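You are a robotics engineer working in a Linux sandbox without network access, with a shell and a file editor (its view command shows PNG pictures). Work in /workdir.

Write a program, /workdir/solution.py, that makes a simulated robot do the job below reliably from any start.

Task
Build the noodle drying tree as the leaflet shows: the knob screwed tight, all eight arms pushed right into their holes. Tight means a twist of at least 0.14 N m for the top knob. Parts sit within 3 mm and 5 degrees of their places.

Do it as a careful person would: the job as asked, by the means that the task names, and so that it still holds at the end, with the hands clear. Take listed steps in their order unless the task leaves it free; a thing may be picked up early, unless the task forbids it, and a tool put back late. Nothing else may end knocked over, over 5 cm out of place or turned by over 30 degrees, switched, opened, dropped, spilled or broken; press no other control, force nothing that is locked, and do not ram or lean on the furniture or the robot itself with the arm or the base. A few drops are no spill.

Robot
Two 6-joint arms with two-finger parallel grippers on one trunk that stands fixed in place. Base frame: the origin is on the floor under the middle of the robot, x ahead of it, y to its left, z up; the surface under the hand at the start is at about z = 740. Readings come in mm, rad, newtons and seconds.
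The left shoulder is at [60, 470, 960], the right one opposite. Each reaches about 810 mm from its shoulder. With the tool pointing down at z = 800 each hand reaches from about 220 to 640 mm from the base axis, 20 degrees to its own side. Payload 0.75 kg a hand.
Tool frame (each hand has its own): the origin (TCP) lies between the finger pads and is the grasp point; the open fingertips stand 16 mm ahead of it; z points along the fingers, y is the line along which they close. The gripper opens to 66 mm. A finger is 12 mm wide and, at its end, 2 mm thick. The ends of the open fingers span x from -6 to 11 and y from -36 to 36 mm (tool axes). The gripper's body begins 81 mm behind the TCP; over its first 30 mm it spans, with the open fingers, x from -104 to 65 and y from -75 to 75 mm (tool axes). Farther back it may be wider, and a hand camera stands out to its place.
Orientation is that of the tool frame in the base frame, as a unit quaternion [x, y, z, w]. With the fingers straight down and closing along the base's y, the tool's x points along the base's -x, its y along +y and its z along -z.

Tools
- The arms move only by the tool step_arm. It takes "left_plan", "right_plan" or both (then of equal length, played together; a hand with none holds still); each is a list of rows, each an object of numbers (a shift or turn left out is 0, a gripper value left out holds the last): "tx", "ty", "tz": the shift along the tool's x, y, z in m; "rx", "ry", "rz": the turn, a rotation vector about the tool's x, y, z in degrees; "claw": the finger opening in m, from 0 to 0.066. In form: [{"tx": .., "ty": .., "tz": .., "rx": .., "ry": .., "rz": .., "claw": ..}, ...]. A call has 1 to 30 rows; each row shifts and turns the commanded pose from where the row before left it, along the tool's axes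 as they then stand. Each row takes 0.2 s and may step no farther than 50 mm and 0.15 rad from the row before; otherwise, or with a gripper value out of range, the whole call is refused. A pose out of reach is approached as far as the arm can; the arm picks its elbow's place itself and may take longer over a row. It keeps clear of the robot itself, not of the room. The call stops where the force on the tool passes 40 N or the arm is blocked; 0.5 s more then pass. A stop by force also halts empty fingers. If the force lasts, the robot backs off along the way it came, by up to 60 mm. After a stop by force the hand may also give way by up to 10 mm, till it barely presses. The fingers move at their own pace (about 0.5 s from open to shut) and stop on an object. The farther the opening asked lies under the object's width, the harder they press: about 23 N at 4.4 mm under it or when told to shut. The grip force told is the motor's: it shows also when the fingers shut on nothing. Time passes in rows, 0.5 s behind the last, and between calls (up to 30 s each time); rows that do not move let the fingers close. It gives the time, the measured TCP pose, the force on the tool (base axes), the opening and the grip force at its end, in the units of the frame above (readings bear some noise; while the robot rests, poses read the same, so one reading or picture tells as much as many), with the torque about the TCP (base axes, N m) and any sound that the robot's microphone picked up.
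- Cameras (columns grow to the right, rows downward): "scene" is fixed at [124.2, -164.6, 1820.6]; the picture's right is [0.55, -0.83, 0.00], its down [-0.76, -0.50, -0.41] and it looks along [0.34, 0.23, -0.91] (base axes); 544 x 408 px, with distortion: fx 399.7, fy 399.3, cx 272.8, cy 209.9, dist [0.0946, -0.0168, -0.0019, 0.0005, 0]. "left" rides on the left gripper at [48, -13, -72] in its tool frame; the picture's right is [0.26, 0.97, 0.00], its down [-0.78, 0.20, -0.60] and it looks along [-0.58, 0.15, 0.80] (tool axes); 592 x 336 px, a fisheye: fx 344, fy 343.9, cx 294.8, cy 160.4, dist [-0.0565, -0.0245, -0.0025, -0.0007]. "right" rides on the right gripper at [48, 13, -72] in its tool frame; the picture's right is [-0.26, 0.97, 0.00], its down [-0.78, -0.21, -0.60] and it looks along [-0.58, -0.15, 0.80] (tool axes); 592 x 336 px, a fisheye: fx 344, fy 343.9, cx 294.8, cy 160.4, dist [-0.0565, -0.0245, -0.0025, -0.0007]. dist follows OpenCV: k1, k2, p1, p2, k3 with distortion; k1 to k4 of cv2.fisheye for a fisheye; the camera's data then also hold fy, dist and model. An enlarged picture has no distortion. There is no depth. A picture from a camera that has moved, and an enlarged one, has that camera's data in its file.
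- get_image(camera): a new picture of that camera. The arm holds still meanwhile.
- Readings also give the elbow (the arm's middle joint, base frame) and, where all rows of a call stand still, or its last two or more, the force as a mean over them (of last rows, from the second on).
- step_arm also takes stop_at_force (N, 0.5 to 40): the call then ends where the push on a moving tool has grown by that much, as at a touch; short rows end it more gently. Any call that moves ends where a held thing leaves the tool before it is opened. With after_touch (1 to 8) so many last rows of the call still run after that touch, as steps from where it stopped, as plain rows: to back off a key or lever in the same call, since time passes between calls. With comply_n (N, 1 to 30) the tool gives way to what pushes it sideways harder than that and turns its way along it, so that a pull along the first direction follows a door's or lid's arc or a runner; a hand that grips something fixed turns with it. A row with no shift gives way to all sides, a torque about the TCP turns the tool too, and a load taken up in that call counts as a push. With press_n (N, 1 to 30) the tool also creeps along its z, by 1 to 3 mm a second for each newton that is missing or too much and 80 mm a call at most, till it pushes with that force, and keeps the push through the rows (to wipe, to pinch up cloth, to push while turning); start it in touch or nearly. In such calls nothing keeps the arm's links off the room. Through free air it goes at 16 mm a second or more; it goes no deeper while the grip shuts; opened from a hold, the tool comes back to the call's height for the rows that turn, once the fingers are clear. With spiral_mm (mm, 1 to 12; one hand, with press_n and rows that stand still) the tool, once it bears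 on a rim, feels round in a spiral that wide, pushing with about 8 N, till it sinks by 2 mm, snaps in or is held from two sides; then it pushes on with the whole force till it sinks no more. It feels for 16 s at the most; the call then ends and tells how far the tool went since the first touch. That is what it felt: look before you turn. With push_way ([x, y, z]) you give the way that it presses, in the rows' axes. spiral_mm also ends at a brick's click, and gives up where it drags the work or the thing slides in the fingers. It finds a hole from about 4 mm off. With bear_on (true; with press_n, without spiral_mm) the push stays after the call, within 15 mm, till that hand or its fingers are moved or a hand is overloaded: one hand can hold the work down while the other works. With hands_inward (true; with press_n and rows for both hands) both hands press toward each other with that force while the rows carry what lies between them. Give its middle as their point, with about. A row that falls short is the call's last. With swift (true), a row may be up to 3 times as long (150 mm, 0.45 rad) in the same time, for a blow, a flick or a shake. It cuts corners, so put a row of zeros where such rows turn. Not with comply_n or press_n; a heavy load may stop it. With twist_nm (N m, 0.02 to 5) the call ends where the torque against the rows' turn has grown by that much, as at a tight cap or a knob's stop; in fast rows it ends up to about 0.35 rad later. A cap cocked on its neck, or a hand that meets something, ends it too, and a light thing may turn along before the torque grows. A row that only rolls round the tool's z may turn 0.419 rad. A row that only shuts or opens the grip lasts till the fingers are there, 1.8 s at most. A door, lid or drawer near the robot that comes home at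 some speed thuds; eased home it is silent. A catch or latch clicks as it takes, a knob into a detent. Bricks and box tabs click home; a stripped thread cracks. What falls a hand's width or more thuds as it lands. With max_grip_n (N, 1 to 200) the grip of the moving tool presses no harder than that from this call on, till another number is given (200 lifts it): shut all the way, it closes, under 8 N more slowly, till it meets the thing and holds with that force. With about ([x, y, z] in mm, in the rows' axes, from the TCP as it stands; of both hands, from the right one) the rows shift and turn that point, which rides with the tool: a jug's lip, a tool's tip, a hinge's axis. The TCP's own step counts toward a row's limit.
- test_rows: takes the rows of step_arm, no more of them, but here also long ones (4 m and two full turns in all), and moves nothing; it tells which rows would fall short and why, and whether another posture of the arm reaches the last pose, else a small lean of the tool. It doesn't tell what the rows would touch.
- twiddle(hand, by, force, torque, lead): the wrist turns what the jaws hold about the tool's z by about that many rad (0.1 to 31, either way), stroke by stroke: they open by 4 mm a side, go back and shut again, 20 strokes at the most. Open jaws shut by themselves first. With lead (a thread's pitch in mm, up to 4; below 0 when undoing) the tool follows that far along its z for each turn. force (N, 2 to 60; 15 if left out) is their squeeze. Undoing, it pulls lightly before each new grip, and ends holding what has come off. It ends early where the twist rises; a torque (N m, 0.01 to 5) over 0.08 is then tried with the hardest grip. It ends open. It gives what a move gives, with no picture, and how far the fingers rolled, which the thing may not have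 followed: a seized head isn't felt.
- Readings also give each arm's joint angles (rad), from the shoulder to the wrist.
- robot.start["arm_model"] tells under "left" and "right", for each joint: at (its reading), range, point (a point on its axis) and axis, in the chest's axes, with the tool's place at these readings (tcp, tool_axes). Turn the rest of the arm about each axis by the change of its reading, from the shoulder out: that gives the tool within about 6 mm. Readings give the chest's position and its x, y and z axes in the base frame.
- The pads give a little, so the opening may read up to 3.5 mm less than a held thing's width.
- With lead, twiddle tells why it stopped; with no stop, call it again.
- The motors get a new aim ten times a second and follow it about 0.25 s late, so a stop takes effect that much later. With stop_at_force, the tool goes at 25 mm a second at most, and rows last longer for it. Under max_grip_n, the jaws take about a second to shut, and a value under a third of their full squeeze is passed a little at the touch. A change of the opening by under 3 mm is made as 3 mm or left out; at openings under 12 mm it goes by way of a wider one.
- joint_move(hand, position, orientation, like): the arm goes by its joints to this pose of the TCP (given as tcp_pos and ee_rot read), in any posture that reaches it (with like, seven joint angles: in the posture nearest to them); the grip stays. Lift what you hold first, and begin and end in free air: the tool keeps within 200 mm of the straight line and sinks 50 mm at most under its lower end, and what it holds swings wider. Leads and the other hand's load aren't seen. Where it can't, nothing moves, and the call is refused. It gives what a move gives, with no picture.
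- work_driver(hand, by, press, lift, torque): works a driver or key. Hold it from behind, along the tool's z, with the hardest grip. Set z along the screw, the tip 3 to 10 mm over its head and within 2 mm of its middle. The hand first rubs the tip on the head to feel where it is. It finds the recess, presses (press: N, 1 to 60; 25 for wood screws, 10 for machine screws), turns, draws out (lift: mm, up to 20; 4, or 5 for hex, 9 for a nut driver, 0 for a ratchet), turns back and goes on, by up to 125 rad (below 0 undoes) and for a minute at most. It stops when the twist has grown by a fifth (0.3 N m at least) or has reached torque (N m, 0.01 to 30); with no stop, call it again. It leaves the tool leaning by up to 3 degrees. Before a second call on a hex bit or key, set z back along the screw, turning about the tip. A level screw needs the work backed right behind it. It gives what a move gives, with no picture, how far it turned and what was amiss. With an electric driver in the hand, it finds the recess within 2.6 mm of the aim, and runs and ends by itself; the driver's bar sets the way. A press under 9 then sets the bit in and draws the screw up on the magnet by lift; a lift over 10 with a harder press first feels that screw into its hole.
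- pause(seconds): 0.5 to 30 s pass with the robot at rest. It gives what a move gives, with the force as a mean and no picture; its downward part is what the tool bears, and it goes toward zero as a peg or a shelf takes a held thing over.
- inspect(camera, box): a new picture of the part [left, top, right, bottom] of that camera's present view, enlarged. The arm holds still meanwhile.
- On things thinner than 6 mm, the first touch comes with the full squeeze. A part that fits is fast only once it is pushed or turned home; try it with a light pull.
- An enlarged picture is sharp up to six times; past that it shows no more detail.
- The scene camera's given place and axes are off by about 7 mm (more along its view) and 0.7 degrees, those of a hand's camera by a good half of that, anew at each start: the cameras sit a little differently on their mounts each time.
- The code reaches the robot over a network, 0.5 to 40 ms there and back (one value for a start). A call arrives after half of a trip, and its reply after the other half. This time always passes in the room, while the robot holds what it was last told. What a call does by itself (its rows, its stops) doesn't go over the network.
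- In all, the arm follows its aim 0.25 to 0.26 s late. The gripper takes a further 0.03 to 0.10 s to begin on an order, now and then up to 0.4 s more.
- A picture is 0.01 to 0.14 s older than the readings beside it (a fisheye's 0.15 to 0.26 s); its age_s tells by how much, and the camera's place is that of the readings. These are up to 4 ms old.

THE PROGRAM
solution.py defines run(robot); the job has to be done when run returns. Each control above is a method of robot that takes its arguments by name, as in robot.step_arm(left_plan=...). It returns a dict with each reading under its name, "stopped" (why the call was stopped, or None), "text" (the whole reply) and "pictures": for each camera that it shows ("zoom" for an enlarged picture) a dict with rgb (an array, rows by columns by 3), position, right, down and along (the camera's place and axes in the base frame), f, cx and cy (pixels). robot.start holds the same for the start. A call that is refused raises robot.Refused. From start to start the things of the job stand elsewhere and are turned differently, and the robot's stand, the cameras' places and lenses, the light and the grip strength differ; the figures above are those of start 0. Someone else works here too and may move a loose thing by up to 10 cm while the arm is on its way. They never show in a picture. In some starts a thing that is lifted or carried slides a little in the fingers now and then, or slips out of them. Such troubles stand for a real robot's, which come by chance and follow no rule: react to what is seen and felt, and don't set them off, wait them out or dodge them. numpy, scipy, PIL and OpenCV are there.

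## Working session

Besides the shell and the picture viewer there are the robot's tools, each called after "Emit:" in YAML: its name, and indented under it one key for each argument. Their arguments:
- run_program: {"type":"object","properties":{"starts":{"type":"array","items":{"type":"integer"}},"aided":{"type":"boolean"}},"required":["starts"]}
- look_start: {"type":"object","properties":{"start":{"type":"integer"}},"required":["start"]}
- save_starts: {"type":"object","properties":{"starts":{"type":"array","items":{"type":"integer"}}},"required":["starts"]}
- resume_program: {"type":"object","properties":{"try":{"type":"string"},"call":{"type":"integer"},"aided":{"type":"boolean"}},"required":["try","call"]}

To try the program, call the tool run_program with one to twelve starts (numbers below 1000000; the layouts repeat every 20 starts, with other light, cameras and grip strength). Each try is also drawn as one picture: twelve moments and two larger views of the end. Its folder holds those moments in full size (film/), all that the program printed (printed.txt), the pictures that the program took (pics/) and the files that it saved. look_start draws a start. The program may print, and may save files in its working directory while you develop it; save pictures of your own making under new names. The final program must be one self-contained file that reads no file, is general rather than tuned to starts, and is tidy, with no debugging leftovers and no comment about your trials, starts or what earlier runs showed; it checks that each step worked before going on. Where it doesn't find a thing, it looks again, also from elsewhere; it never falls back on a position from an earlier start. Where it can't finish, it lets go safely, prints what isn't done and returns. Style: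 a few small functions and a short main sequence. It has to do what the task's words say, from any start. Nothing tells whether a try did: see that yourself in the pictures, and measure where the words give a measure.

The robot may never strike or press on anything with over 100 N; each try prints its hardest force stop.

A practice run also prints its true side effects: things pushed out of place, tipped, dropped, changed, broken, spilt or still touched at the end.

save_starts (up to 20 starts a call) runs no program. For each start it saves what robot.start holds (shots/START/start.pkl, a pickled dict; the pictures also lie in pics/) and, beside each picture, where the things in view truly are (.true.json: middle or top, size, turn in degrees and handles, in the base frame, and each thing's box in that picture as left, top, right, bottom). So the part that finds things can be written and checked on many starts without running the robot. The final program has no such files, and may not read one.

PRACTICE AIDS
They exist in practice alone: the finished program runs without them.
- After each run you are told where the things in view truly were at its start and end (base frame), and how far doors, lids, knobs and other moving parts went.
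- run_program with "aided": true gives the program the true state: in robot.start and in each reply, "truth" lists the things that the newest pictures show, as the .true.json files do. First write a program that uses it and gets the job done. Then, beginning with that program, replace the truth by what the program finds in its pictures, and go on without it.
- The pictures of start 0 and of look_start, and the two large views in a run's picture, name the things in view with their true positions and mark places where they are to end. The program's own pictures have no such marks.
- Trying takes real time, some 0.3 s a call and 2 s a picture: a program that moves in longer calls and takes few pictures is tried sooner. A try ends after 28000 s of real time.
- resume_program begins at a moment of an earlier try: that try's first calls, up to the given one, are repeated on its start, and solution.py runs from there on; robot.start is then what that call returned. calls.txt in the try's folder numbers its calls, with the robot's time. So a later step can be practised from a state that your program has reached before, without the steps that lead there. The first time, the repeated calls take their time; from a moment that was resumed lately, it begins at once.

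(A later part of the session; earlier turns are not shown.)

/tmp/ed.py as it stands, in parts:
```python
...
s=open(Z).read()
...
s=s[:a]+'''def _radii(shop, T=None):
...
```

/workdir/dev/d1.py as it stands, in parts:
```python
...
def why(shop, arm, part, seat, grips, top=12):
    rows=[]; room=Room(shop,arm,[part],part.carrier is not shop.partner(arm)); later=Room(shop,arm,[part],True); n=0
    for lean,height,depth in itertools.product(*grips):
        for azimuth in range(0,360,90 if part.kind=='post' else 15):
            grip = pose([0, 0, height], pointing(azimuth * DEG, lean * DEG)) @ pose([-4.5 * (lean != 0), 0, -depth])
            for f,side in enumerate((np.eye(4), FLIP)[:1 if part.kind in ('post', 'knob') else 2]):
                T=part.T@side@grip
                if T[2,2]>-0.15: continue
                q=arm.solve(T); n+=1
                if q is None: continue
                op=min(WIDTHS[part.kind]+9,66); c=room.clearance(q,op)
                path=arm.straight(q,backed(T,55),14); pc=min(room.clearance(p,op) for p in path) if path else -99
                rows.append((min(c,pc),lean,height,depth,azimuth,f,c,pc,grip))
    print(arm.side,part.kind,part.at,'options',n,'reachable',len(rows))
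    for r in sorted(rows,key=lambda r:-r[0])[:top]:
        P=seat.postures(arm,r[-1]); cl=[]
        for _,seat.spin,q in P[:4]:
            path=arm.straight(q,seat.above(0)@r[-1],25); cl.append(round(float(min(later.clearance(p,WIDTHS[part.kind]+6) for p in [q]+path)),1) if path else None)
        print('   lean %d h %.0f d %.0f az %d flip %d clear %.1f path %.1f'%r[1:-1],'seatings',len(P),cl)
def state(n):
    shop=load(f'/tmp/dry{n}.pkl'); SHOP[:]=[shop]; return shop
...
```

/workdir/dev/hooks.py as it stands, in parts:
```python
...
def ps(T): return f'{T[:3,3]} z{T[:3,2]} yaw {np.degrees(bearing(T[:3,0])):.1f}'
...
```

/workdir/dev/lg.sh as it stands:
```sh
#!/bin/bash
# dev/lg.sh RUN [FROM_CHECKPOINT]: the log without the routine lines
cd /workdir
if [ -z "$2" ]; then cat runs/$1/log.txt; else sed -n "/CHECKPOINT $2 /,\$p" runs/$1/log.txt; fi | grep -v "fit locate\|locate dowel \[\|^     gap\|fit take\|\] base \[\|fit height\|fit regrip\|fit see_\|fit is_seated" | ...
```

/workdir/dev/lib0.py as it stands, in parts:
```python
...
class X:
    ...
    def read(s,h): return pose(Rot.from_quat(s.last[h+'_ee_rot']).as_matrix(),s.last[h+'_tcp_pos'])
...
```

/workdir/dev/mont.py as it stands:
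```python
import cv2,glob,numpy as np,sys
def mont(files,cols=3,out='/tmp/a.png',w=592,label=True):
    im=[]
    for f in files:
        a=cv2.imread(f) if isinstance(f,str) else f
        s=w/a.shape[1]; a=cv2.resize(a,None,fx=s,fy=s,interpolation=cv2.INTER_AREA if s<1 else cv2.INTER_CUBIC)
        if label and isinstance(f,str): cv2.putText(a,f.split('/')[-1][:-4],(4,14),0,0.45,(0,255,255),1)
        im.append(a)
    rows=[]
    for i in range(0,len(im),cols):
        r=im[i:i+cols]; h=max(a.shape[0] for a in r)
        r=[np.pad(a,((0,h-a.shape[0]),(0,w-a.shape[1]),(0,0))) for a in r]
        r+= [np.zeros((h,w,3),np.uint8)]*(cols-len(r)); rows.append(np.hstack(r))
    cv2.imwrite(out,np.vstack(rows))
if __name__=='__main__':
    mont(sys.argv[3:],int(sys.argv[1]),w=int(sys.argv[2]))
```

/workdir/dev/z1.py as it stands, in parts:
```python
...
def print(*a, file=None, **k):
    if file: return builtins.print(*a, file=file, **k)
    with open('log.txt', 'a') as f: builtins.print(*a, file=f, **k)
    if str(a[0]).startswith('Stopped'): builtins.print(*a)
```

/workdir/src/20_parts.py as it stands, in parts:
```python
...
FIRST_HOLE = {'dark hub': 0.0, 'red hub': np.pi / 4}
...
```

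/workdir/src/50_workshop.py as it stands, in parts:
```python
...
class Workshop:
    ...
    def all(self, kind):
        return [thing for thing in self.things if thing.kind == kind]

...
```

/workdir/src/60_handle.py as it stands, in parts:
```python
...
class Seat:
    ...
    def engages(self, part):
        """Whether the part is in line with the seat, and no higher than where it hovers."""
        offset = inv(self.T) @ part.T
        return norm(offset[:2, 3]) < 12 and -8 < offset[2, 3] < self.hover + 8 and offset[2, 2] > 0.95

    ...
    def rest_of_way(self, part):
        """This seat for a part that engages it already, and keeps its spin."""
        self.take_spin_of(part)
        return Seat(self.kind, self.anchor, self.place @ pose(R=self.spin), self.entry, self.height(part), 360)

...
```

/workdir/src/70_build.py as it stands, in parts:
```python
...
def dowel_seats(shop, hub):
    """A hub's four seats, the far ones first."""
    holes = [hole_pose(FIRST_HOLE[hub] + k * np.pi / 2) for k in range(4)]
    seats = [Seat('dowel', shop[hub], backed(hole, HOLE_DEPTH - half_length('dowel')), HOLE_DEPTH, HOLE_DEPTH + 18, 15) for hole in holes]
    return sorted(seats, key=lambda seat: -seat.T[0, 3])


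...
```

```bash
cd /workdir; dev/lg.sh 049_start0 | head -130; cat runs/049_start0/printed.txt; cat /tmp/dry.out
```

```text
[720 t1305 c1] take dowel right lean 90 h 4 open 25 at [541.31 -83.44 762.84]
       fit sight base 0.74 d [-1.59  0.54 -0.31] [ 0.    0.   -0.73] | dowel 0.83 d [-0.75 -2.62  1.81] [ 0.02 -0.02  0.16]
[761 t1368 c3]   height 11.2 off [ 0.12 -0.09] tilt [-0.12 -0.16] TRUE h 11.4 dz 0.0 hub [425.0, 93.0, 884.0] y168.0 dowel y-13.0 t47
[764 t1372 c3]   height 2.7 off [-0.37 -0.14] tilt [-0.07 -0.06] TRUE h 2.9 dz 0.0 hub [425.0, 93.0, 884.0] y169.0 dowel y-12.0 t47
[767 t1375 c4]   height -0.4 off [0.44 0.08] tilt [-0.63 -0.13] TRUE h -0.4 dz 0.0 hub [424.0, 93.0, 884.0] y169.0 dowel y-12.0 t47
[783 t1410 c5] seated dowel True [ 2.73 -0.46 -0.33] TRUE h -0.4 dz -3.0 hub [425.0, 92.0, 884.0] y169.0 dowel y-11.0 t47 ALL d-11:-0.4
CHECKPOINT 10 at call 783 t=1410 cpu=5
[790 t1428 c6] take dowel right lean 55 h 20 open 25 at [ 541.95 -118.28  762.99]
[807 t1458 c7] take dowel left lean 60 h 27 open 25 at [ 532.     -2.48 1026.69]
       fit sight base 0.87 d [0.08 0.16 0.57] [-0.   -0.   -0.05] | dowel 0.90 d [-1.21 -0.29 -1.83] [ 0.78 -0.15  0.41]
[854 t1542 c10]   height 10.5 off [0.33 1.16] tilt [-0.02 -0.23] TRUE h 10.0 dz 0.0 hub [425.0, 92.0, 884.0] y168.0 dowel y79.0 t17
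[857 t1546 c10]   height 1.4 off [0.44 0.77] tilt [ 0.27 -0.39] TRUE h 1.0 dz 0.0 hub [426.0, 91.0, 884.0] y168.0 dowel y78.0 t17
[860 t1549 c11]   height -0.0 off [1.88 0.66] tilt [ 0.25 -1.46] TRUE h -1.0 dz 0.0 hub [426.0, 89.0, 884.0] y168.0 dowel y78.0 t17
[876 t1579 c12] seated dowel True [3.58 0.05 0.19] TRUE h 0.0 dz -3.0 hub [425.0, 92.0, 884.0] y168.0 dowel y78.0 t18 ALL d-13:0.0 d77:0.0
CHECKPOINT 11 at call 876 t=1579 cpu=12
[882 t1594 c13] take dowel right lean 60 h 20 open 25 at [ 542.16 -153.66  763.36]
       fit sight base 0.78 d [ 0.01 -0.12 -0.66] [-0.   -0.    0.05] | dowel 0.81 d [ 0.75  0.53 -1.43] [-1.64  0.36  0.63]
[919 t1652 c15]   height 17.5 off [ 2.88 -0.25] tilt [0.77 1.53] TRUE h 17.2 dz 0.0 hub [427.0, 96.0, 884.0] y169.0 dowel y78.0 t15
[922 t1656 c16]   height 11.4 off [ 0.57 -0.13] tilt [0.38 0.74] TRUE h 10.8 dz 1.0 hub [426.0, 94.0, 884.0] y169.0 dowel y78.0 t15
[925 t1660 c16]   height 1.9 off [0.68 0.74] tilt [0.09 0.21] TRUE h 1.5 dz 0.0 hub [425.0, 93.0, 884.0] y168.0 dowel y79.0 t15
[928 t1663 c16]   height -0.4 off [2.6  0.44] tilt [0.83 1.38] TRUE h -0.4 dz -1.0 hub [427.0, 96.0, 885.0] y169.0 dowel y78.0 t15
[947 t1701 c19] seated dowel True [ 2.75 -0.69 -0.07] TRUE h -0.4 dz -3.0 hub [426.0, 93.0, 884.0] y168.0 dowel y78.0 t15 ALL d-101:-0.4 d-12:-0.2 d78:-0.2
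CHECKPOINT 12 at call 947 t=1701 cpu=19
[954 t1718 c19] take dowel right lean 60 h 20 open 25 at [ 542.88 -189.04  763.43]
       fit sight base 0.75 d [-1.23 -0.18 -0.75] [ 0.   -0.   -0.03] | dowel 0.80 d [ 0.2   0.14 -1.04] [-0.06 -0.25 -0.2 ]
[995 t1787 c23]   height 19.3 off [ 3.69 -3.18] tilt [ 2.54 -0.41] TRUE h 17.7 dz -1.0 hub [431.0, 92.0, 885.0] y169.0 dowel y-12.0 t17
[998 t1791 c23]   height 12.8 off [-4.31 -1.4 ] tilt [ 1.78 -0.23] TRUE h 11.0 dz 5.0 hub [429.0, 93.0, 885.0] y168.0 dowel y-12.0 t16
[1001 t1795 c23]   height 9.8 off [ 7.64 -1.71] tilt [ 1.94 -1.34] TRUE h 9.2 dz -4.0 hub [430.0, 90.0, 885.0] y169.0 dowel y-13.0 t13
[1004 t1801 c23]   height 9.1 off [5.83 2.11] tilt [ 2.83 -0.36] TRUE h 8.3 dz -1.0 hub [432.0, 92.0, 884.0] y169.0 dowel y-10.0 t14
[1007 t1805 c24]   height 0.7 off [3.34 2.75] tilt [2.36 0.91] TRUE h 0.0 dz 0.0 hub [431.0, 95.0, 884.0] y169.0 dowel y-9.0 t14
[1024 t1843 c26] seated dowel True [4.1  2.55 0.08] TRUE h 0.0 dz -3.0 hub [428.0, 93.0, 884.0] y169.0 dowel y-9.0 t15 ALL d-100:0.4 d-11:-0.4 d79:-0.6 d171:0.0
CHECKPOINT 13 at call 1024 t=1843 cpu=26
[1031 t1859 c27] take dowel right lean 55 h 20 open 25 at [ 543.5  -223.7   763.31]
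[1048 t1889 c28] take dowel left lean 60 h 27 open 25 at [ 535.28   -1.63 1029.61]
       fit sight base 0.74 d [-1.32  0.56  0.03] [-0.  -0.  -0.2] | dowel 0.88 d [-3.    0.51  0.93] [ 0.78 -1.13  1.44]
[1093 t1968 c31]   height 16.4 off [2.26 0.14] tilt [-0.46 -0.73] TRUE h 16.5 dz -1.0 hub [423.0, 90.0, 948.0] y-101.0 dowel y35.0 t60
[1096 t1972 c31]   height 9.9 off [ 0.24 -1.97] tilt [-0.42 -0.09] TRUE h 10.1 dz 1.0 hub [424.0, 92.0, 948.0] y-100.0 dowel y34.0 t59
[1099 t1976 c31]   height 4.1 off [ 1.9  -1.46] tilt [-1.37 -0.55] TRUE h 4.8 dz -1.0 hub [420.0, 91.0, 949.0] y-99.0 dowel y35.0 t60
[1102 t1979 c32]   height -0.5 off [ 1.55 -1.32] tilt [-2.01 -0.73] TRUE h -0.4 dz 2.0 hub [418.0, 90.0, 948.0] y-99.0 dowel y36.0 t60
[1118 t2009 c34] seated dowel True [2.98 0.06 0.73] TRUE h 0.2 dz -3.0 hub [426.0, 92.0, 948.0] y-98.0 dowel y36.0 t61 ALL d-101:-0.6 d-11:-0.4 d80:0.4 d171:0.0 r37:0.2
CHECKPOINT 14 at call 1118 t=2009 cpu=34
[1124 t2024 c34] take dowel right lean 75 h 17 open 25 at [ 543.94 -258.54  763.35]
       fit sight base 0.73 d [ 0.25 -1.29  0.17] [ 0.   -0.    0.18] | dowel 0.91 d [-0.01  0.67  0.43] [0.17 0.12 0.47]
[1162 t2086 c37]   height 11.6 off [-0.58 -0.02] tilt [0.36 0.13] TRUE h 11.6 dz 0.0 hub [427.0, 93.0, 948.0] y-98.0 dowel y127.0 t29
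[1165 t2090 c37]   height 9.1 off [2.62 1.  ] tilt [-0.52  1.45] TRUE h 9.4 dz 0.0 hub [424.0, 97.0, 948.0] y-99.0 dowel y127.0 t28
[1168 t2094 c38]   height -0.7 off [ 1.31 -0.34] tilt [-0.12  1.37] TRUE h 0.2 dz 0.0 hub [425.0, 97.0, 948.0] y-99.0 dowel y126.0 t28
[1187 t2134 c40] seated dowel True [2.67 0.24 0.12] TRUE h -1.2 dz -3.0 hub [426.0, 92.0, 948.0] y-99.0 dowel y126.0 t30 ALL d-101:-0.6 d-11:0.6 d79:0.6 d171:-1.0 r-54:-1.2 r35:-0.2
CHECKPOINT 15 at call 1187 t=2134 cpu=40
[1195 t2151 c40] take dowel right lean 90 h 24 open 25 at [ 544.8  -293.44  763.4 ]
       fit sight base 0.81 d [-0.28  0.43  0.64] [-0.   -0.    0.03] | dowel 0.86 d [ 1.19  0.26 -0.01] [-0.1  -0.07 -0.07]
[1232 t2212 c42]   height 10.6 off [ 0.26 -0.09] tilt [ 0.04 -0.18] TRUE h 9.8 dz 0.0 hub [426.0, 92.0, 948.0] y-100.0 dowel y125.0 t59
[1235 t2215 c43]   height 2.7 off [ 0.41 -0.71] tilt [ 0.02 -0.25] TRUE h 1.8 dz 0.0 hub [426.0, 92.0, 948.0] y-99.0 dowel y125.0 t59
[1238 t2219 c43]   height 0.5 off [ 1.8  -0.01] tilt [ 1.01 -0.85] TRUE h -1.0 dz 0.0 hub [429.0, 90.0, 948.0] y-99.0 dowel y126.0 t59
[1255 t2256 c45] seated dowel True [ 3.84 -0.11  0.94] TRUE h -0.2 dz -3.0 hub [426.0, 92.0, 948.0] y-100.0 dowel y125.0 t54 ALL d-100:-0.8 d-11:0.6 d79:-0.4 d171:-1.0 r-53:1.6 r35:1.2 r125:-0.2
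CHECKPOINT 16 at call 1255 t=2256 cpu=45
[1262 t2271 c46] take dowel right lean 75 h 17 open 25 at [ 545.12 -328.68  763.36]
       fit sight base 0.76 d [-1.2   0.53 -0.04] [ 0.    0.   -0.14] | dowel 0.88 d [ 0.04 -0.22 -0.64] [-0.04  0.05 -0.28]
[1296 t2326 c49]   height 15.8 off [2.58 1.73] tilt [1.43 1.07] TRUE h 18.4 dz 0.0 hub [433.0, 97.0, 948.0] y-101.0 dowel y36.0 t17
[1299 t2330 c49]   height 5.0 off [-1.13 -0.18] tilt [ 0.42 -0.08] TRUE h 4.8 dz 1.0 hub [427.0, 92.0, 948.0] y-100.0 dowel y35.0 t16
[1302 t2334 c49]   height -0.2 off [2.11 0.32] tilt [1.68 0.82] TRUE h -1.0 dz 0.0 hub [431.0, 95.0, 948.0] y-100.0 dowel y35.0 t17
[1319 t2370 c51] seated dowel False [3.54 1.59 1.94] TRUE h 0.7 dz -3.0 hub [427.0, 93.0, 948.0] y-101.0 dowel y36.0 t19 ALL d-101:-0.6 d-11:0.6 d79:0.6 d170:-0.8 r-145:0.7 r-56:0.9 r34:0.9 r123:1.8
[1319 t2370 c51] take dowel left lean 60 h 42 open 25 at [356.28  44.83 944.99]
       fit sight base 0.64 d [-1.16  0.08 -1.41] [-0.    0.    0.18] | dowel 0.81 d [-0.08 -0.06 -0.51] [ 1.43 -1.98  0.21]
[1347 t2415 c53]   height 0.5 off [0.11 0.48] tilt [0.67 0.58] TRUE h -0.7 dz 0.0 hub [428.0, 93.0, 948.0] y-100.0 dowel y34.0 t18
[1363 t2444 c55] seated dowel True [ 3.01 -1.04  0.78] TRUE h -0.2 dz -3.0 hub [427.0, 92.0, 948.0] y-98.0 dowel y35.0 t18 ALL d-101:-0.6 d-11:0.6 d79:0.6 d170:-0.8 r-145:-0.2 r-53:2.2 r38:0.6 r127:2.
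CHECKPOINT 17 at call 1363 t=2444 cpu=55
[1371 t2456 c56] seated dowel True [ 2.76 -0.76  0.45] TRUE h 0.6 dz -3.0 hub [426.0, 92.0, 884.0] y169.0 dowel y-12.0 t54 ALL d-101:-0.6 d-11:0.6 d79:0.6 d170:-0.8 r-145:-0.2 r-53:2.2 r38:0.6 r127:2.
CHECKPOINT 18 at call 1371 t=2456 cpu=56
[1379 t2468 c58] seated dowel True [3.5  0.02 0.6 ] TRUE h 0.6 dz -3.0 hub [426.0, 92.0, 884.0] y169.0 dowel y79.0 t18 ALL d-101:-0.6 d-11:0.6 d79:0.6 d170:-0.8 r-145:-0.2 r-53:2.2 r38:0.6 r127:2.2
CHECKPOINT 19 at call 1379 t=2468 cpu=58
[1387 t2480 c59] seated dowel True [2.79 0.2  0.05] TRUE h -0.6 dz -3.0 hub [426.0, 92.0, 884.0] y169.0 dowel y80.0 t18 ALL d-101:-0.6 d-11:0.6 d79:0.6 d170:-0.8 r-145:-0.2 r-53:2.2 r38:0.6 r127:2.2
CHECKPOINT 20 at call 1387 t=2480 cpu=59
[1395 t2491 c60] seated dowel True [3.96 2.52 0.35] TRUE h -0.8 dz -3.0 hub [426.0, 92.0, 884.0] y169.0 dowel y-9.0 t18 ALL d-101:-0.6 d-11:0.6 d79:0.6 d170:-0.8 r-145:-0.2 r-53:2.2 r38:0.6 r127:2.2
CHECKPOINT 21 at call 1395 t=2491 cpu=60
[1403 t2503 c62] seated dowel False [3.28 0.97 2.06] TRUE h 0.6 dz -3.0 hub [427.0, 92.0, 948.0] y-98.0 dowel y38.0 t54 ALL d-101:-0.6 d-11:0.6 d79:0.6 d170:-0.8 r-145:-0.2 r-53:2.2 r38:0.6 r127:2.2
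[1403 t2503 c62] take dowel left lean 60 h 42 open 25 at [490.44 144.23 944.77]
       fit sight base 0.39 d [-1.63  0.58 -0.26] [-0.    0.   -0.09] | dowel 0.91 d [-1.36 -0.18  0.1 ] [-1.76  2.24 -0.66]
[1430 t2548 c64]   height -0.7 off [ 0.41 -0.1 ] tilt [0.17 0.21] TRUE h 0.0 dz -1.0 hub [426.0, 93.0, 948.0] y-98.0 dowel y37.0 t54
[1445 t2576 c66] seated dowel True [3.08 0.2  1.08] TRUE h 0.8 dz -3.0 hub [426.0, 93.0, 948.0] y-98.0 dowel y37.0 t54 ALL d-100:0.2 d-11:0.6 d79:-0.6 d172:-0.1 r-144:-0.4 r-53:2.2 r37:0.8 r127:1.6
CHECKPOINT 22 at call 1445 t=2576 cpu=66
[1453 t2590 c67] seated dowel False [3.94 0.68 3.05] TRUE h 2.2 dz -4.0 hub [426.0, 93.0, 948.0] y-98.0 dowel y127.0 t36 ALL d-100:0.2 d-11:0.6 d79:-0.6 d172:-0.1 r-144:-0.4 r-53:2.2 r37:0.8 r127:1.6
[1456 t2599 c68] take dowel right lean 60 h 42 open 25 at [475.29  26.53 944.15]
       fit sight base 0.72 d [-0.93  0.36 -0.53] [-0.    0.    0.06] | dowel 0.93 d [-0.57 -0.43  1.8 ] [-0.19 -0.15  0.44]
[1484 t2644 c69]   height -0.8 off [3.92 0.33] tilt [0.25 0.13] TRUE h -0.8 dz -3.0 hub [426.0, 93.0, 948.0] y-98.0 dowel y128.0 t31
[1502 t2683 c71] seated dowel True [3.09 1.68 0.1 ] TRUE h 0.0 dz -3.0 hub [426.0, 93.0, 948.0] y-99.0 dowel y128.0 t34 ALL d-100:0.2 d-11:0.6 d79:-0.6 d172:-0.1 r-145:0.7 r-52:0.0 r37:0.2 r127:1.6
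CHECKPOINT 23 at call 1502 t=2683 cpu=71
[1510 t2695 c73] seated dowel False [4.22 0.77 3.02] TRUE h 1.6 dz -4.0 hub [426.0, 93.0, 948.0] y-99.0 dowel y127.0 t54 ALL d-100:0.2 d-11:0.6 d79:-0.6 d172:-0.1 r-145:0.7 r-52:0.0 r37:0.2 r127:1.6
[1510 t2695 c73] take dowel left lean 60 h 35 open 25 at [372.64 161.46 944.05]
       fit sight base 0.81 d [ 0.03 -0.45 -0.08] [ 0.   -0.   -0.23] | dowel 0.88 d [-0.87  0.86  0.6 ] [-1.89 -1.43  0.27]
[1539 t2740 c75]   height 0.1 off [ 0.48 -1.25] tilt [ 0.13 -0.02] TRUE h -0.4 dz -1.0 hub [427.0, 93.0, 948.0] y-99.0 dowel y125.0 t54
[1554 t2765 c77] seated dowel True [ 3.35 -0.48  0.82] TRUE h -0.2 dz -3.0 hub [426.0, 93.0, 948.0] y-99.0 dowel y125.0 t54 ALL d-100:0.2 d-11:0.6 d79:-0.6 d171:0.0 r-145:0.7 r-54:0.4 r35:1.2 r125:-0.
CHECKPOINT 24 at call 1554 t=2765 cpu=77
[1562 t2777 c78] seated dowel False [ 3.54 -1.85  2.1 ] TRUE h 0.7 dz -3.0 hub [426.0, 93.0, 948.0] y-99.0 dowel y34.0 t18 ALL d-100:0.2 d-11:0.6 d79:-0.6 d171:0.0 r-145:0.7 r-54:0.4 r35:1.2 r125:-0.2
[1562 t2777 c79] take dowel left lean 60 h 42 open 25 at [355.61  46.   944.93]
       fit sight base 0.64 d [-1.14 -0.28 -0.21] [ 0.   -0.    0.17] | dowel 0.77 d [ 0.52  0.44 -0.1 ] [ 1.2  -1.88  0.16]
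[1590 t2822 c81]   height -0.4 off [ 0.19 -1.29] tilt [0.74 0.57] TRUE h -0.7 dz 1.0 hub [428.0, 94.0, 948.0] y-101.0 dowel y35.0 t17
[1606 t2851 c82] seated dowel True [3.09 0.3  1.28] TRUE h -0.2 dz -3.0 hub [426.0, 93.0, 948.0] y-100.0 dowel y35.0 t18 ALL d-100:0.2 d-11:0.6 d79:-0.6 d172:-0.1 r-145:-0.2 r-56:0.9 r33:0.4 r124:0.1
CHECKPOINT 25 at call 1606 t=2851 cpu=82
[1614 t2863 c84] seated dowel True [ 3.1  -0.17  0.71] TRUE h 0.6 dz -3.0 hub [426.0, 93.0, 884.0] y169.0 dowel y-11.0 t54 ALL d-100:0.2 d-11:0.6 d79:-0.6 d172:-0.1 r-145:-0.2 r-56:0.9 r33:0.4 r124:0.
CHECKPOINT 26 at call 1614 t=2863 cpu=84
[1622 t2875 c85] seated dowel True [3.64 0.36 0.5 ] TRUE h -0.6 dz -3.0 hub [426.0, 93.0, 884.0] y169.0 dowel y80.0 t18 ALL d-100:0.2 d-11:0.6 d79:-0.6 d172:-0.1 r-145:-0.2 r-56:0.9 r33:0.4 r124:0.1
CHECKPOINT 27 at call 1622 t=2875 cpu=85
[1630 t2888 c87] seated dowel True [2.77 1.08 0.2 ] TRUE h 0.2 dz -3.0 hub [426.0, 93.0, 884.0] y169.0 dowel y80.0 t18 ALL d-100:0.2 d-11:0.6 d79:-0.6 d172:-0.1 r-145:-0.2 r-56:0.9 r33:0.4 r124:0.1
CHECKPOINT 28 at call 1630 t=2888 cpu=87
[1638 t2900 c88] seated dowel True [3.41 3.05 0.24] TRUE h -0.1 dz -3.0 hub [426.0, 93.0, 884.0] y169.0 dowel y-8.0 t18 ALL d-100:0.2 d-11:0.6 d79:-0.6 d172:-0.1 r-145:-0.2 r-56:0.9 r33:0.4 r124:0.1
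CHECKPOINT 29 at call 1638 t=2900 cpu=88
[1646 t2911 c90] seated dowel True [ 3.41 -2.92  1.44] TRUE h 0.4 dz -3.0 hub [426.0, 93.0, 948.0] y-100.0 dowel y33.0 t54 ALL d-100:0.2 d-11:0.6 d79:-0.6 d172:-0.1 r-145:-0.2 r-56:0.9 r33:0.4 r124:0.
CHECKPOINT 30 at call 1646 t=2911 cpu=90
[1654 t2924 c91] seated dowel True [ 3.42 -1.91  1.12] TRUE h 0.9 dz -3.0 hub [426.0, 93.0, 948.0] y-100.0 dowel y124.0 t36 ALL d-100:0.2 d-11:0.6 d79:-0.6 d172:-0.1 r-145:-0.2 r-56:0.9 r33:0.4 r124:0
CHECKPOINT 31 at call 1654 t=2924 cpu=91
[1662 t2936 c93] seated dowel True [ 3.02 -1.94  1.39] TRUE h 0.1 dz -3.0 hub [426.0, 93.0, 948.0] y-100.0 dowel y123.0 t55 ALL d-100:0.2 d-11:0.6 d79:-0.6 d172:-0.1 r-145:-0.2 r-56:0.9 r33:0.4 r124:0
CHECKPOINT 32 at call 1662 t=2936 cpu=93
[1670 t2947 c94] seated dowel True [ 3.07 -0.1   1.14] TRUE h -0.2 dz -3.0 hub [426.0, 93.0, 948.0] y-100.0 dowel y35.0 t18 ALL d-100:0.2 d-11:0.6 d79:-0.6 d172:-0.1 r-145:-0.2 r-56:0.9 r33:0.4 r124:0
CHECKPOINT 33 at call 1670 t=2947 cpu=94
0: cpu 43 moves 359 looks 145 swings 164 lpo lpo llo lda lsh lre lwa lkn rdo rdo ldo rdo rdo rdo ldo rdo rdo rdo last: ['done arm']
   spot [563.44  56.13 756.  ] -> [413.44  86.13 756.  ] L 522 R 659 []
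   1x !Trying again: no hand can take the dowel.
   1x !  at mount>fetch>pick
   1x !!Hopeless('stop')
1: cpu 72 moves 510 looks 237 swings 261 lpo lkn lpo llo lda lsh lre lwa lkn rdo ldo rdo rdo ldo rdo rdo rdo ldo rdo rdo ldo ldo ldo ldo rdo ldo ldo ldo last: ['done last check of the arms']
   spot [557.14 122.33 756.  ] -> [377.14 122.33 756.  ] L 471 R 672 ['knob']
2: cpu 59 moves 482 looks 235 swings 247 lpo rpo llo lda lsh lre lwa lkn rkn rdo rdo ldo rdo rdo rdo rdo rdo rdo rdo ldo rdo rdo rdo rdo ldo rdo last: ['done last check of the arms']
   spot [470.8  -38.22 756.  ] -> [340.8  -48.22 756.  ] L 589 R 507 []
3: cpu 59 moves 472 looks 230 swings 241 lpo lpo llo lda lsh lre lwa lkn rdo ldo rdo rdo rdo ldo rdo rdo rdo ldo ldo rdo ldo ldo rdo ldo ldo last: ['done last check of the arms']
   spot [438.43  76.74 756.  ] -> [338.43  66.74 756.  ] L 490 R 605 []
4: cpu 69 moves 487 looks 232 swings 250 lpo lpo llo lda lsh lre lwa lkn ldo rdo rdo ldo rdo rdo rdo ldo rdo rdo ldo rdo ldo ldo ldo ldo rdo ldo last: ['done last check of the arms']
   spot [479.26  84.26 756.  ] -> [339.26  64.26 756.  ] L 493 R 603 []
5: cpu 64 moves 481 looks 232 swings 249 lpo rpo llo lda lsh lre lwa lkn rkn rdo rdo ldo rdo rdo rdo rdo rdo rdo rdo ldo rdo rdo rdo rdo ldo rdo last: ['done last check of the arms']
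   spot [491.14 -71.6  756.  ] -> [381.14 -71.6  756.  ] L 630 R 512 []
6: cpu 69 moves 483 looks 232 swings 247 lpo lpo llo lda lsh lre lwa lkn ldo rdo rdo ldo rdo rdo rdo ldo rdo rdo ldo rdo ldo ldo ldo ldo ldo ldo last: ['done last check of the arms']
   spot [509.52  65.15 756.  ] -> [379.52  95.15 756.  ] L 493 R 649 []
7: cpu 63 moves 490 looks 235 swings 257 lpo rpo llo lda lsh lre lwa lkn rkn rdo rdo ldo rdo rdo rdo rdo rdo rdo rdo ldo rdo ldo rdo rdo ldo rdo last: ['done last check of the arms']
   spot [579.28  -8.18 756.  ] -> [359.28 -48.18 756.  ] L 598 R 517 []
8: cpu 76 moves 478 looks 233 swings 245 lpo rpo llo lda lsh lre lwa lkn rkn rdo rdo rdo rdo rdo ldo rdo rdo rdo rdo ldo rdo rdo ldo rdo rdo rdo last: ['done last check of the arms']
   spot [495.88 -92.81 756.  ] -> [365.88 -82.81 756.  ] L 632 R 493 []
9: cpu 68 moves 475 looks 230 swings 245 lpo lpo llo lda lsh lre lwa lkn rdo rdo rdo rdo rdo rdo ldo rdo rdo ldo rdo ldo ldo rdo ldo rdo ldo last: ['done last check of the arms']
   spot [479.88  17.34 756.  ] -> [339.88  27.34 756.  ] L 524 R 571 []
10: cpu 69 moves 478 looks 231 swings 243 lpo lpo llo lda lsh lre lwa lkn rdo ldo rdo rdo rdo rdo rdo ldo rdo rdo ldo rdo ldo ldo ldo ldo rdo ldo last: ['done last check of the arms']
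   spot [450.67  21.41 756.  ] -> [350.67  71.41 756.  ] L 493 R 615 []
11: cpu 76 moves 485 looks 230 swings 251 lpo lpo llo lda lsh lre lwa lkn rdo rdo rdo ldo rdo rdo rdo ldo rdo rdo ldo rdo ldo ldo rdo ldo rdo ldo last: ['done last check of the arms']
   spot [458.12   2.26 756.  ] -> [338.12  32.26 756.  ] L 519 R 574 []
12: cpu 71 moves 485 looks 232 swings 249 lpo lpo llo lda lsh lre lwa lkn rdo rdo rdo ldo rdo rdo rdo ldo rdo rdo ldo rdo ldo ldo ldo ldo rdo ldo last: ['done last check of the arms']
   spot [589.7   33.78 756.  ] -> [369.7   53.78 756.  ] L 519 R 608 []
   1x !clear left -0.6 in ['pick', 'take', 'take', 'glide']
   1x !clear left -1.8 in ['pick', 'take', 'take', 'settle']
   1x !clear left -0.8 in ['mount', 'seat_part', 'push_in', 'glide']
13: cpu 75 moves 481 looks 229 swings 247 lpo lpo llo lda lsh lre lwa lkn rdo rdo rdo ldo rdo rdo rdo ldo rdo rdo ldo rdo ldo ldo rdo ldo rdo ldo last: ['done last check of the arms']
   spot [499.75  35.97 756.  ] -> [369.75  45.97 756.  ] L 525 R 602 []
14: cpu 68 moves 488 looks 230 swings 253 lpo lpo llo lda lsh lre lwa lkn rdo rdo ldo rdo rdo rdo ldo rdo rdo rdo rdo ldo rdo ldo ldo rdo ldo ldo last: ['done last check of the arms']
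   spot [508.58  19.88 756.  ] -> [378.58  59.88 756.  ] L 519 R 618 []
15: cpu 64 moves 477 looks 231 swings 245 lpo lpo llo lda lsh lre lwa lkn rdo rdo ldo rdo rdo rdo rdo rdo rdo rdo ldo rdo ldo ldo rdo ldo ldo last: ['done last check of the arms']
   spot [426.07  32.97 756.  ] -> [336.07  42.97 756.  ] L 509 R 583 []
16: cpu 71 moves 504 looks 238 swings 260 lpo lpo llo lda lsh lre lwa lkn lkn rdo rdo ldo rdo rdo rdo ldo rdo rdo ldo rdo rdo ldo rdo ldo ldo rdo ldo ldo last: ['done last check of the arms']
   spot [501.14  38.31 756.  ] -> [391.14  58.31 756.  ] L 528 R 624 []
17: cpu 71 moves 491 looks 232 swings 250 lpo lpo llo lda lsh lre lwa lkn rdo ldo rdo rdo ldo rdo rdo rdo ldo rdo rdo ldo rdo ldo ldo rdo ldo ldo ldo last: ['done last check of the arms']
   spot [517.66  74.33 756.  ] -> [417.66  84.33 756.  ] L 526 R 660 []
18: cpu 117 moves 480 looks 231 swings 249 lpo lpo llo lda lsh lre lwa lkn rdo rdo ldo rdo rdo rdo rdo rdo rdo rdo ldo rdo ldo ldo rdo ldo ldo last: ['done last check of the arms']
   spot [480.71  32.21 756.  ] -> [370.71  52.21 756.  ] L 521 R 608 []
19: cpu 69 moves 484 looks 235 swings 249 lpo rpo llo lda lsh lre lwa lkn rkn rdo rdo ldo rdo rdo rdo rdo rdo rdo rdo ldo rdo rdo rdo rdo ldo rdo last: ['done last check of the arms']
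   spot [441.31 -40.31 756.  ] -> [341.31 -50.31 756.  ] L 591 R 505 []
```

View /workdir/runs/049_start0/film.png

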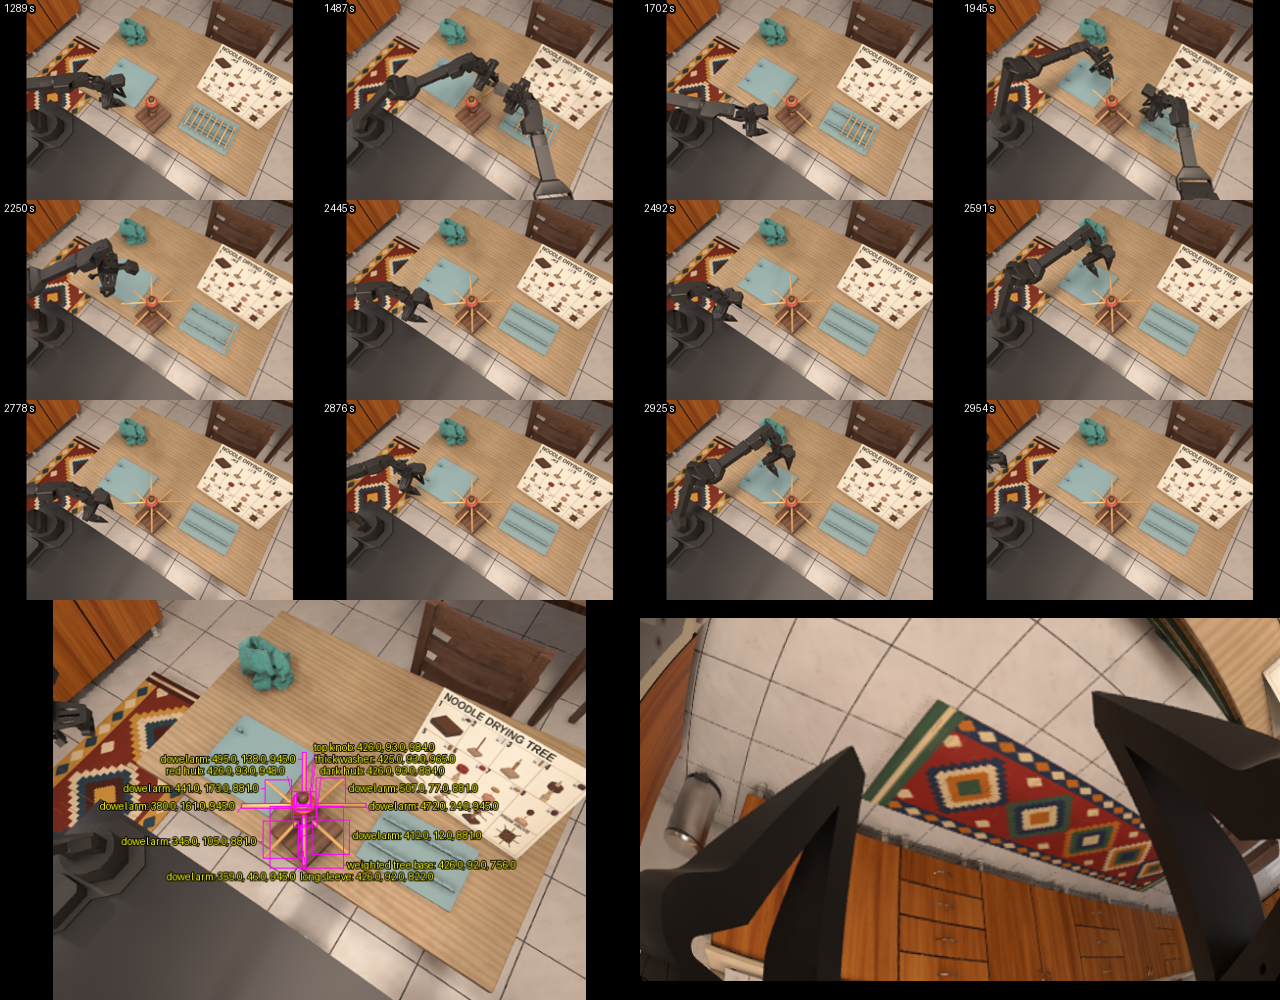

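```bash
cd /workdir; cp src/* bak/src6/; ls -la --time-style=full-iso runs/049_start0 | grep "cp_c713\|cp_33\|film.png"; ls runs/049_start0/dbg | tail -12; cd runs/049_start0/dbg; python3 /workdir/dev/mont.py 2 1500 1646_0* 1646_1* 1662_0* 1662_1*
```

```text
-rw-r--r--  1 agent agent 1275722 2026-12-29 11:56:10.291298727 +0000 cp_33.pkl
-rw-r--r--  1 agent agent 1275692 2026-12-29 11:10:43.164564376 +0000 cp_c713.pkl
-rw-r--r--  1 agent agent 1465843 1970-01-01 00:00:00.000000000 +0000 film.png
1630_0_see_in_hub.jpg
1630_1_see_in_hub.jpg
1638_0_see_in_hub.jpg
1638_1_see_in_hub.jpg
1646_0_see_in_hub.jpg
1646_1_see_in_hub.jpg
1654_0_see_in_hub.jpg
1654_1_see_in_hub.jpg
1662_0_see_in_hub.jpg
1662_1_see_in_hub.jpg
1670_0_see_in_hub.jpg
1670_1_see_in_hub.jpg
```

View /tmp/a.png

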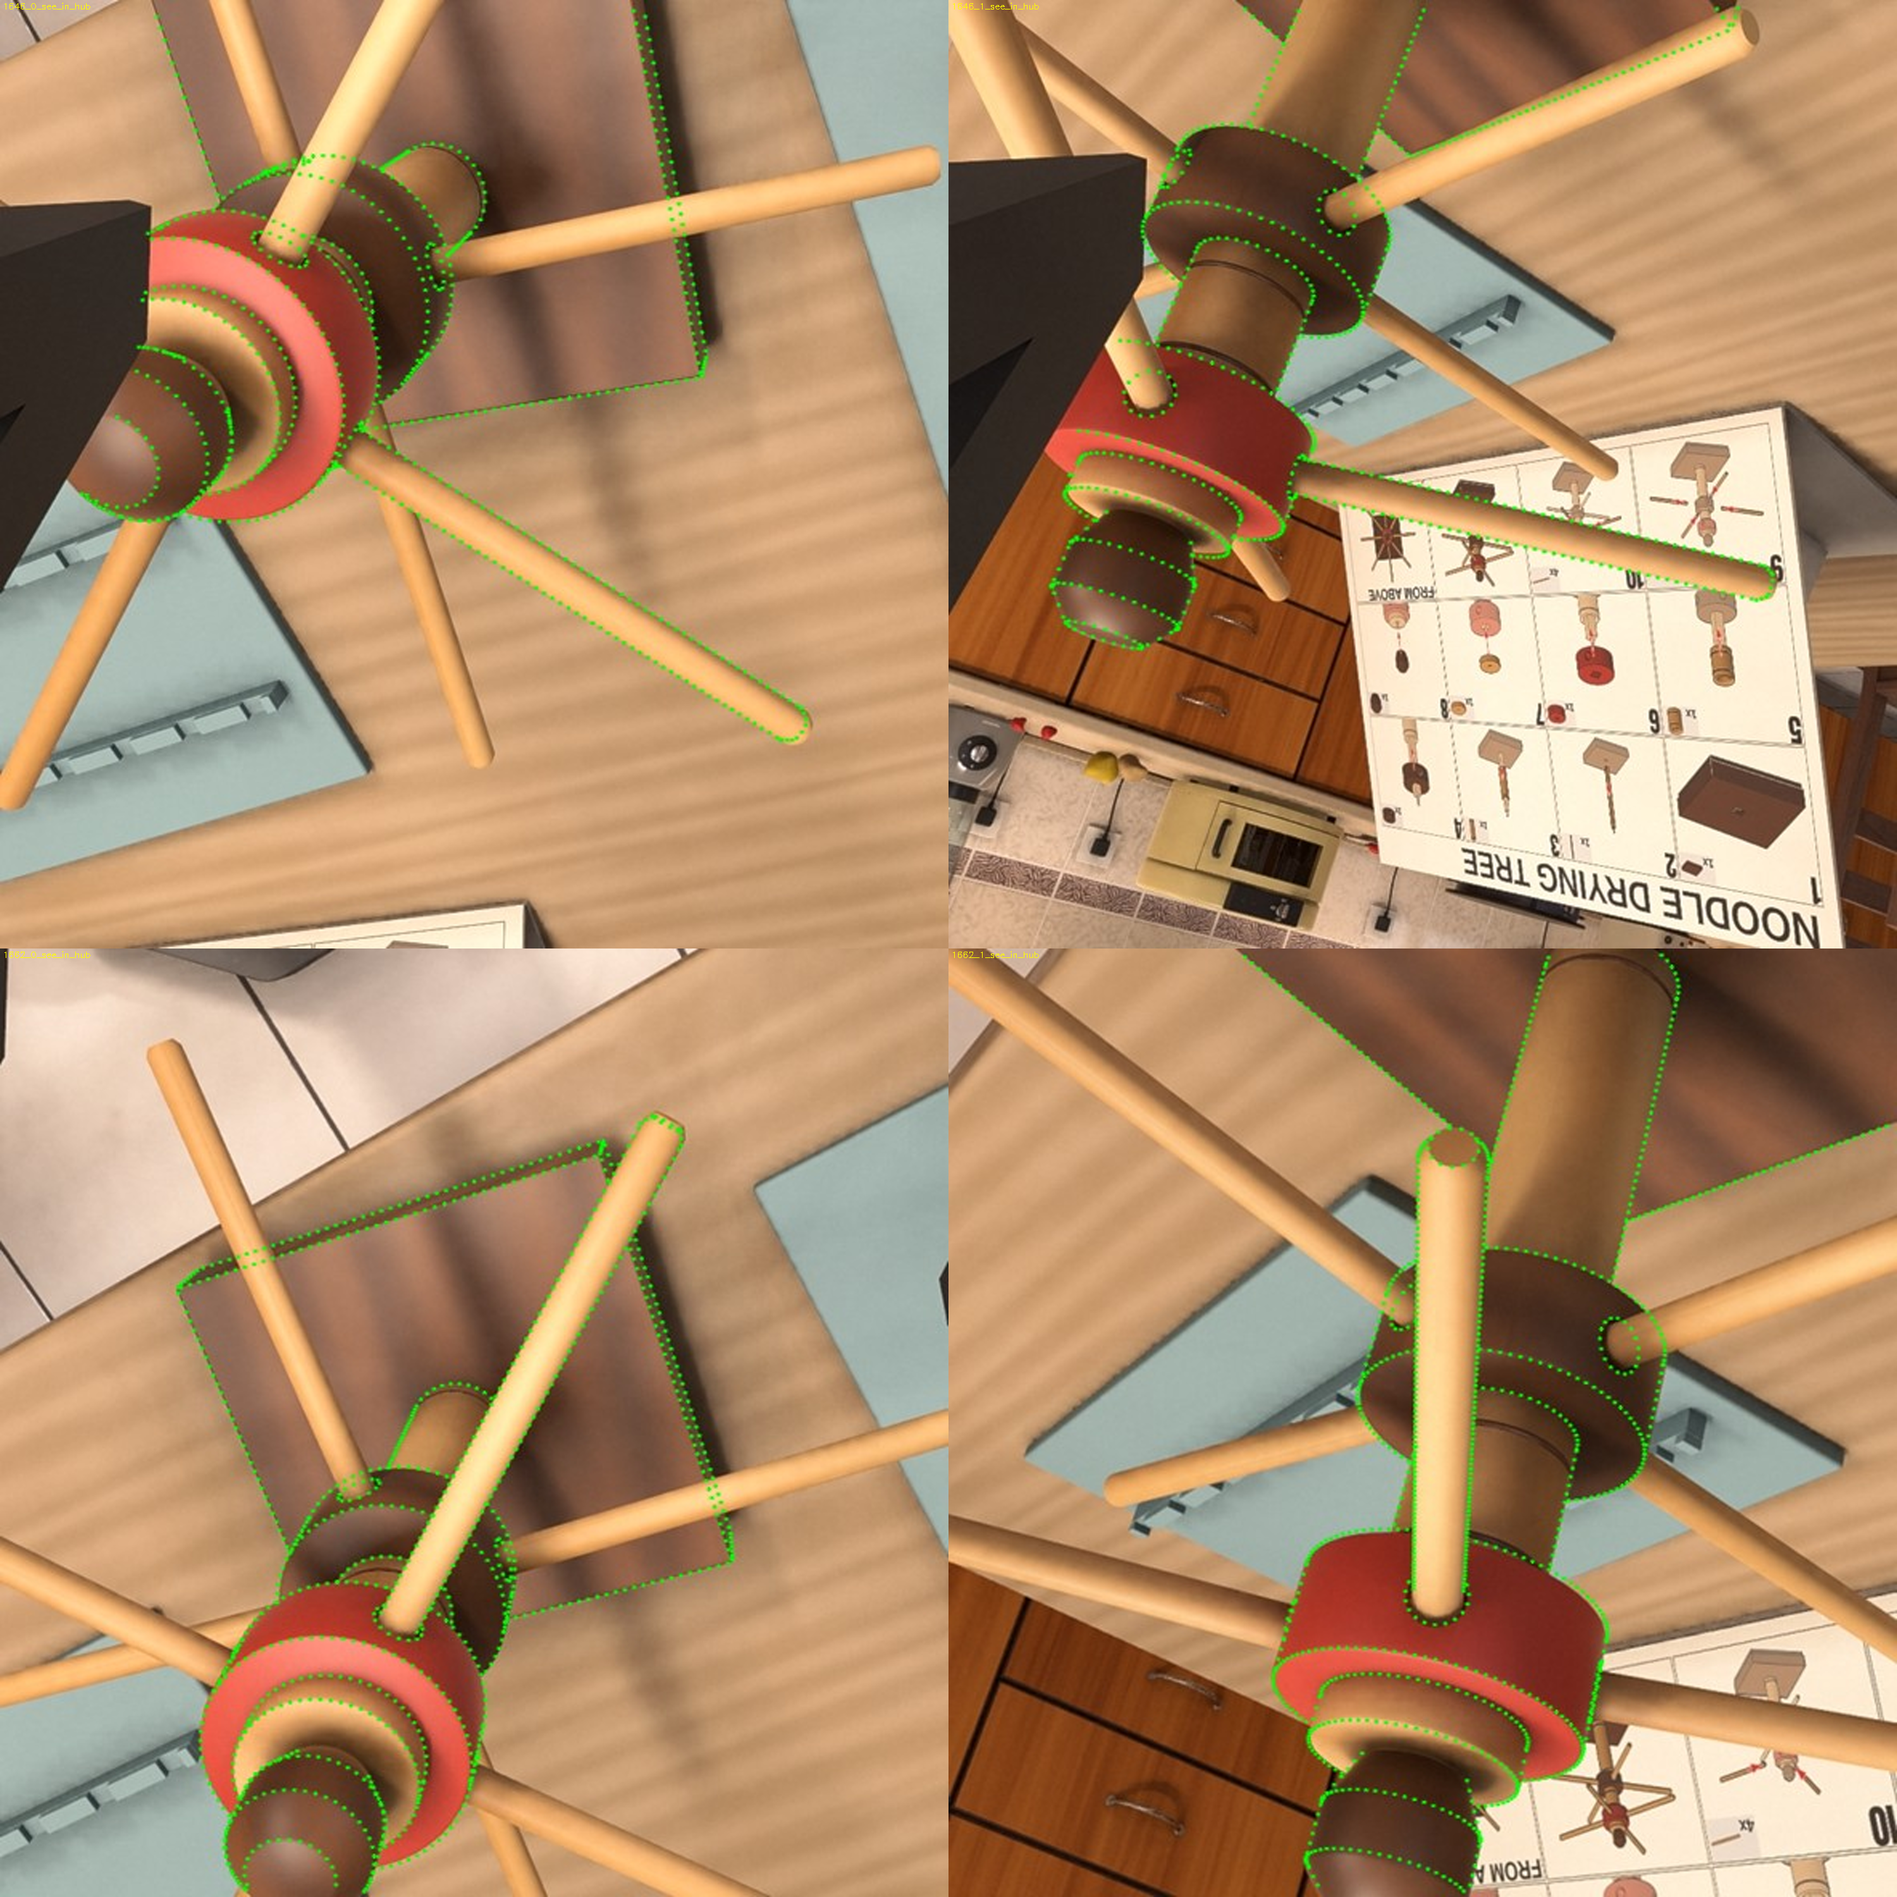

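```bash
cd /workdir; cat > /tmp/w.py <<'E'
exec(open('/workdir/dev/d1.py').read())
shop=state(0)
part=[t for t in shop.all('dowel') if t.carrier is None][0]
seat=[s for h in FIRST_HOLE for s in dowel_seats(shop,h) if s.engages(part)][0]
print(ps(part.T), seat.anchor.kind)
for arm in shop.left,shop.right:
    why(shop,arm,part,seat.rest_of_way(part),((60, -60, 45, -45, 75, -75, 30, 90, -90,68,-68,82,-82), (35, 20, 50, 61), (0,7, 11)),14)
E
sed -i "s/\[:1 if part.kind in ('post', 'knob') else 2\]/[:1 if part.kind in ('post', 'knob') or seat.engages(part) else 2]/" dev/d1.py; python3 /tmp/w.py
```

```text
[497.02  66.32 880.13] z[ 0.97 -0.23 -0.05] yaw 77.5 dark hub
left dowel [497.02  66.32 880.13] options 1644 reachable 85
   lean 90 h 50 d 7 az 240 flip 0 clear 4.8 path 3.0 seatings 1 [-0.4]
   lean 90 h 50 d 11 az 240 flip 0 clear 4.8 path 2.1 seatings 1 [-0.4]
   lean 90 h 50 d 7 az 210 flip 0 clear 4.8 path 2.1 seatings 1 [-2.3]
   lean 90 h 50 d 11 az 210 flip 0 clear 4.8 path 1.9 seatings 1 [-2.3]
   lean -90 h 50 d 7 az 30 flip 0 clear -4.1 path -3.5 seatings 1 [-8.3]
   lean -90 h 50 d 0 az 30 flip 0 clear -4.1 path -2.8 seatings 1 [-8.7]
   lean -90 h 50 d 11 az 30 flip 0 clear -4.1 path -4.7 seatings 1 [-6.4]
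   lean 82 h 20 d 11 az 210 flip 0 clear -4.0 path -6.1 seatings 1 [-8.0]
   lean 82 h 20 d 0 az 210 flip 0 clear -4.1 path -6.1 seatings 1 [-8.7]
   lean 82 h 20 d 7 az 210 flip 0 clear -4.1 path -6.1 seatings 1 [-7.7]
   lean -82 h 35 d 11 az 45 flip 0 clear -7.0 path 0.4 seatings 1 [-9.1]
   lean 90 h 35 d 7 az 210 flip 0 clear -4.1 path -7.2 seatings 1 [-8.3]
   lean 90 h 35 d 0 az 240 flip 0 clear -6.2 path -7.2 seatings 1 [-6.2]
   lean 90 h 35 d 11 az 210 flip 0 clear -4.1 path -7.2 seatings 1 [-7.3]
right dowel [497.02  66.32 880.13] options 1644 reachable 128
   lean -82 h 61 d 7 az 180 flip 0 clear 3.7 path 3.7 seatings 1 [-0.9]
   lean -82 h 61 d 0 az 180 flip 0 clear 3.7 path 3.7 seatings 1 [-0.9]
   lean -82 h 61 d 11 az 180 flip 0 clear 3.7 path 3.7 seatings 1 [-0.9]
   lean -82 h 50 d 0 az 180 flip 0 clear 3.2 path 3.2 seatings 1 [-3.9]
   lean -82 h 50 d 7 az 180 flip 0 clear 3.2 path 3.7 seatings 1 [-3.9]
   lean -82 h 50 d 11 az 180 flip 0 clear 3.2 path 3.7 seatings 1 [-0.9]
   lean 90 h 50 d 7 az 330 flip 0 clear 4.2 path 2.9 seatings 1 [-0.2]
   lean -75 h 35 d 11 az 180 flip 0 clear 2.1 path 3.7 seatings 1 [-0.9]
   lean -75 h 35 d 0 az 180 flip 0 clear 1.9 path 3.7 seatings 1 [-5.1]
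   lean -75 h 35 d 7 az 180 flip 0 clear 1.9 path 3.7 seatings 1 [-3.0]
   lean 75 h 20 d 11 az 0 flip 0 clear 3.6 path 1.9 seatings 1 [-2.6]
   lean 90 h 50 d 0 az 0 flip 0 clear 4.2 path 1.9 seatings 1 [-2.8]
   lean 90 h 50 d 7 az 0 flip 0 clear 4.2 path 1.9 seatings 1 [-2.8]
   lean 82 h 35 d 7 az 0 flip 0 clear 4.7 path 1.9 seatings 1 [-1.8]
```

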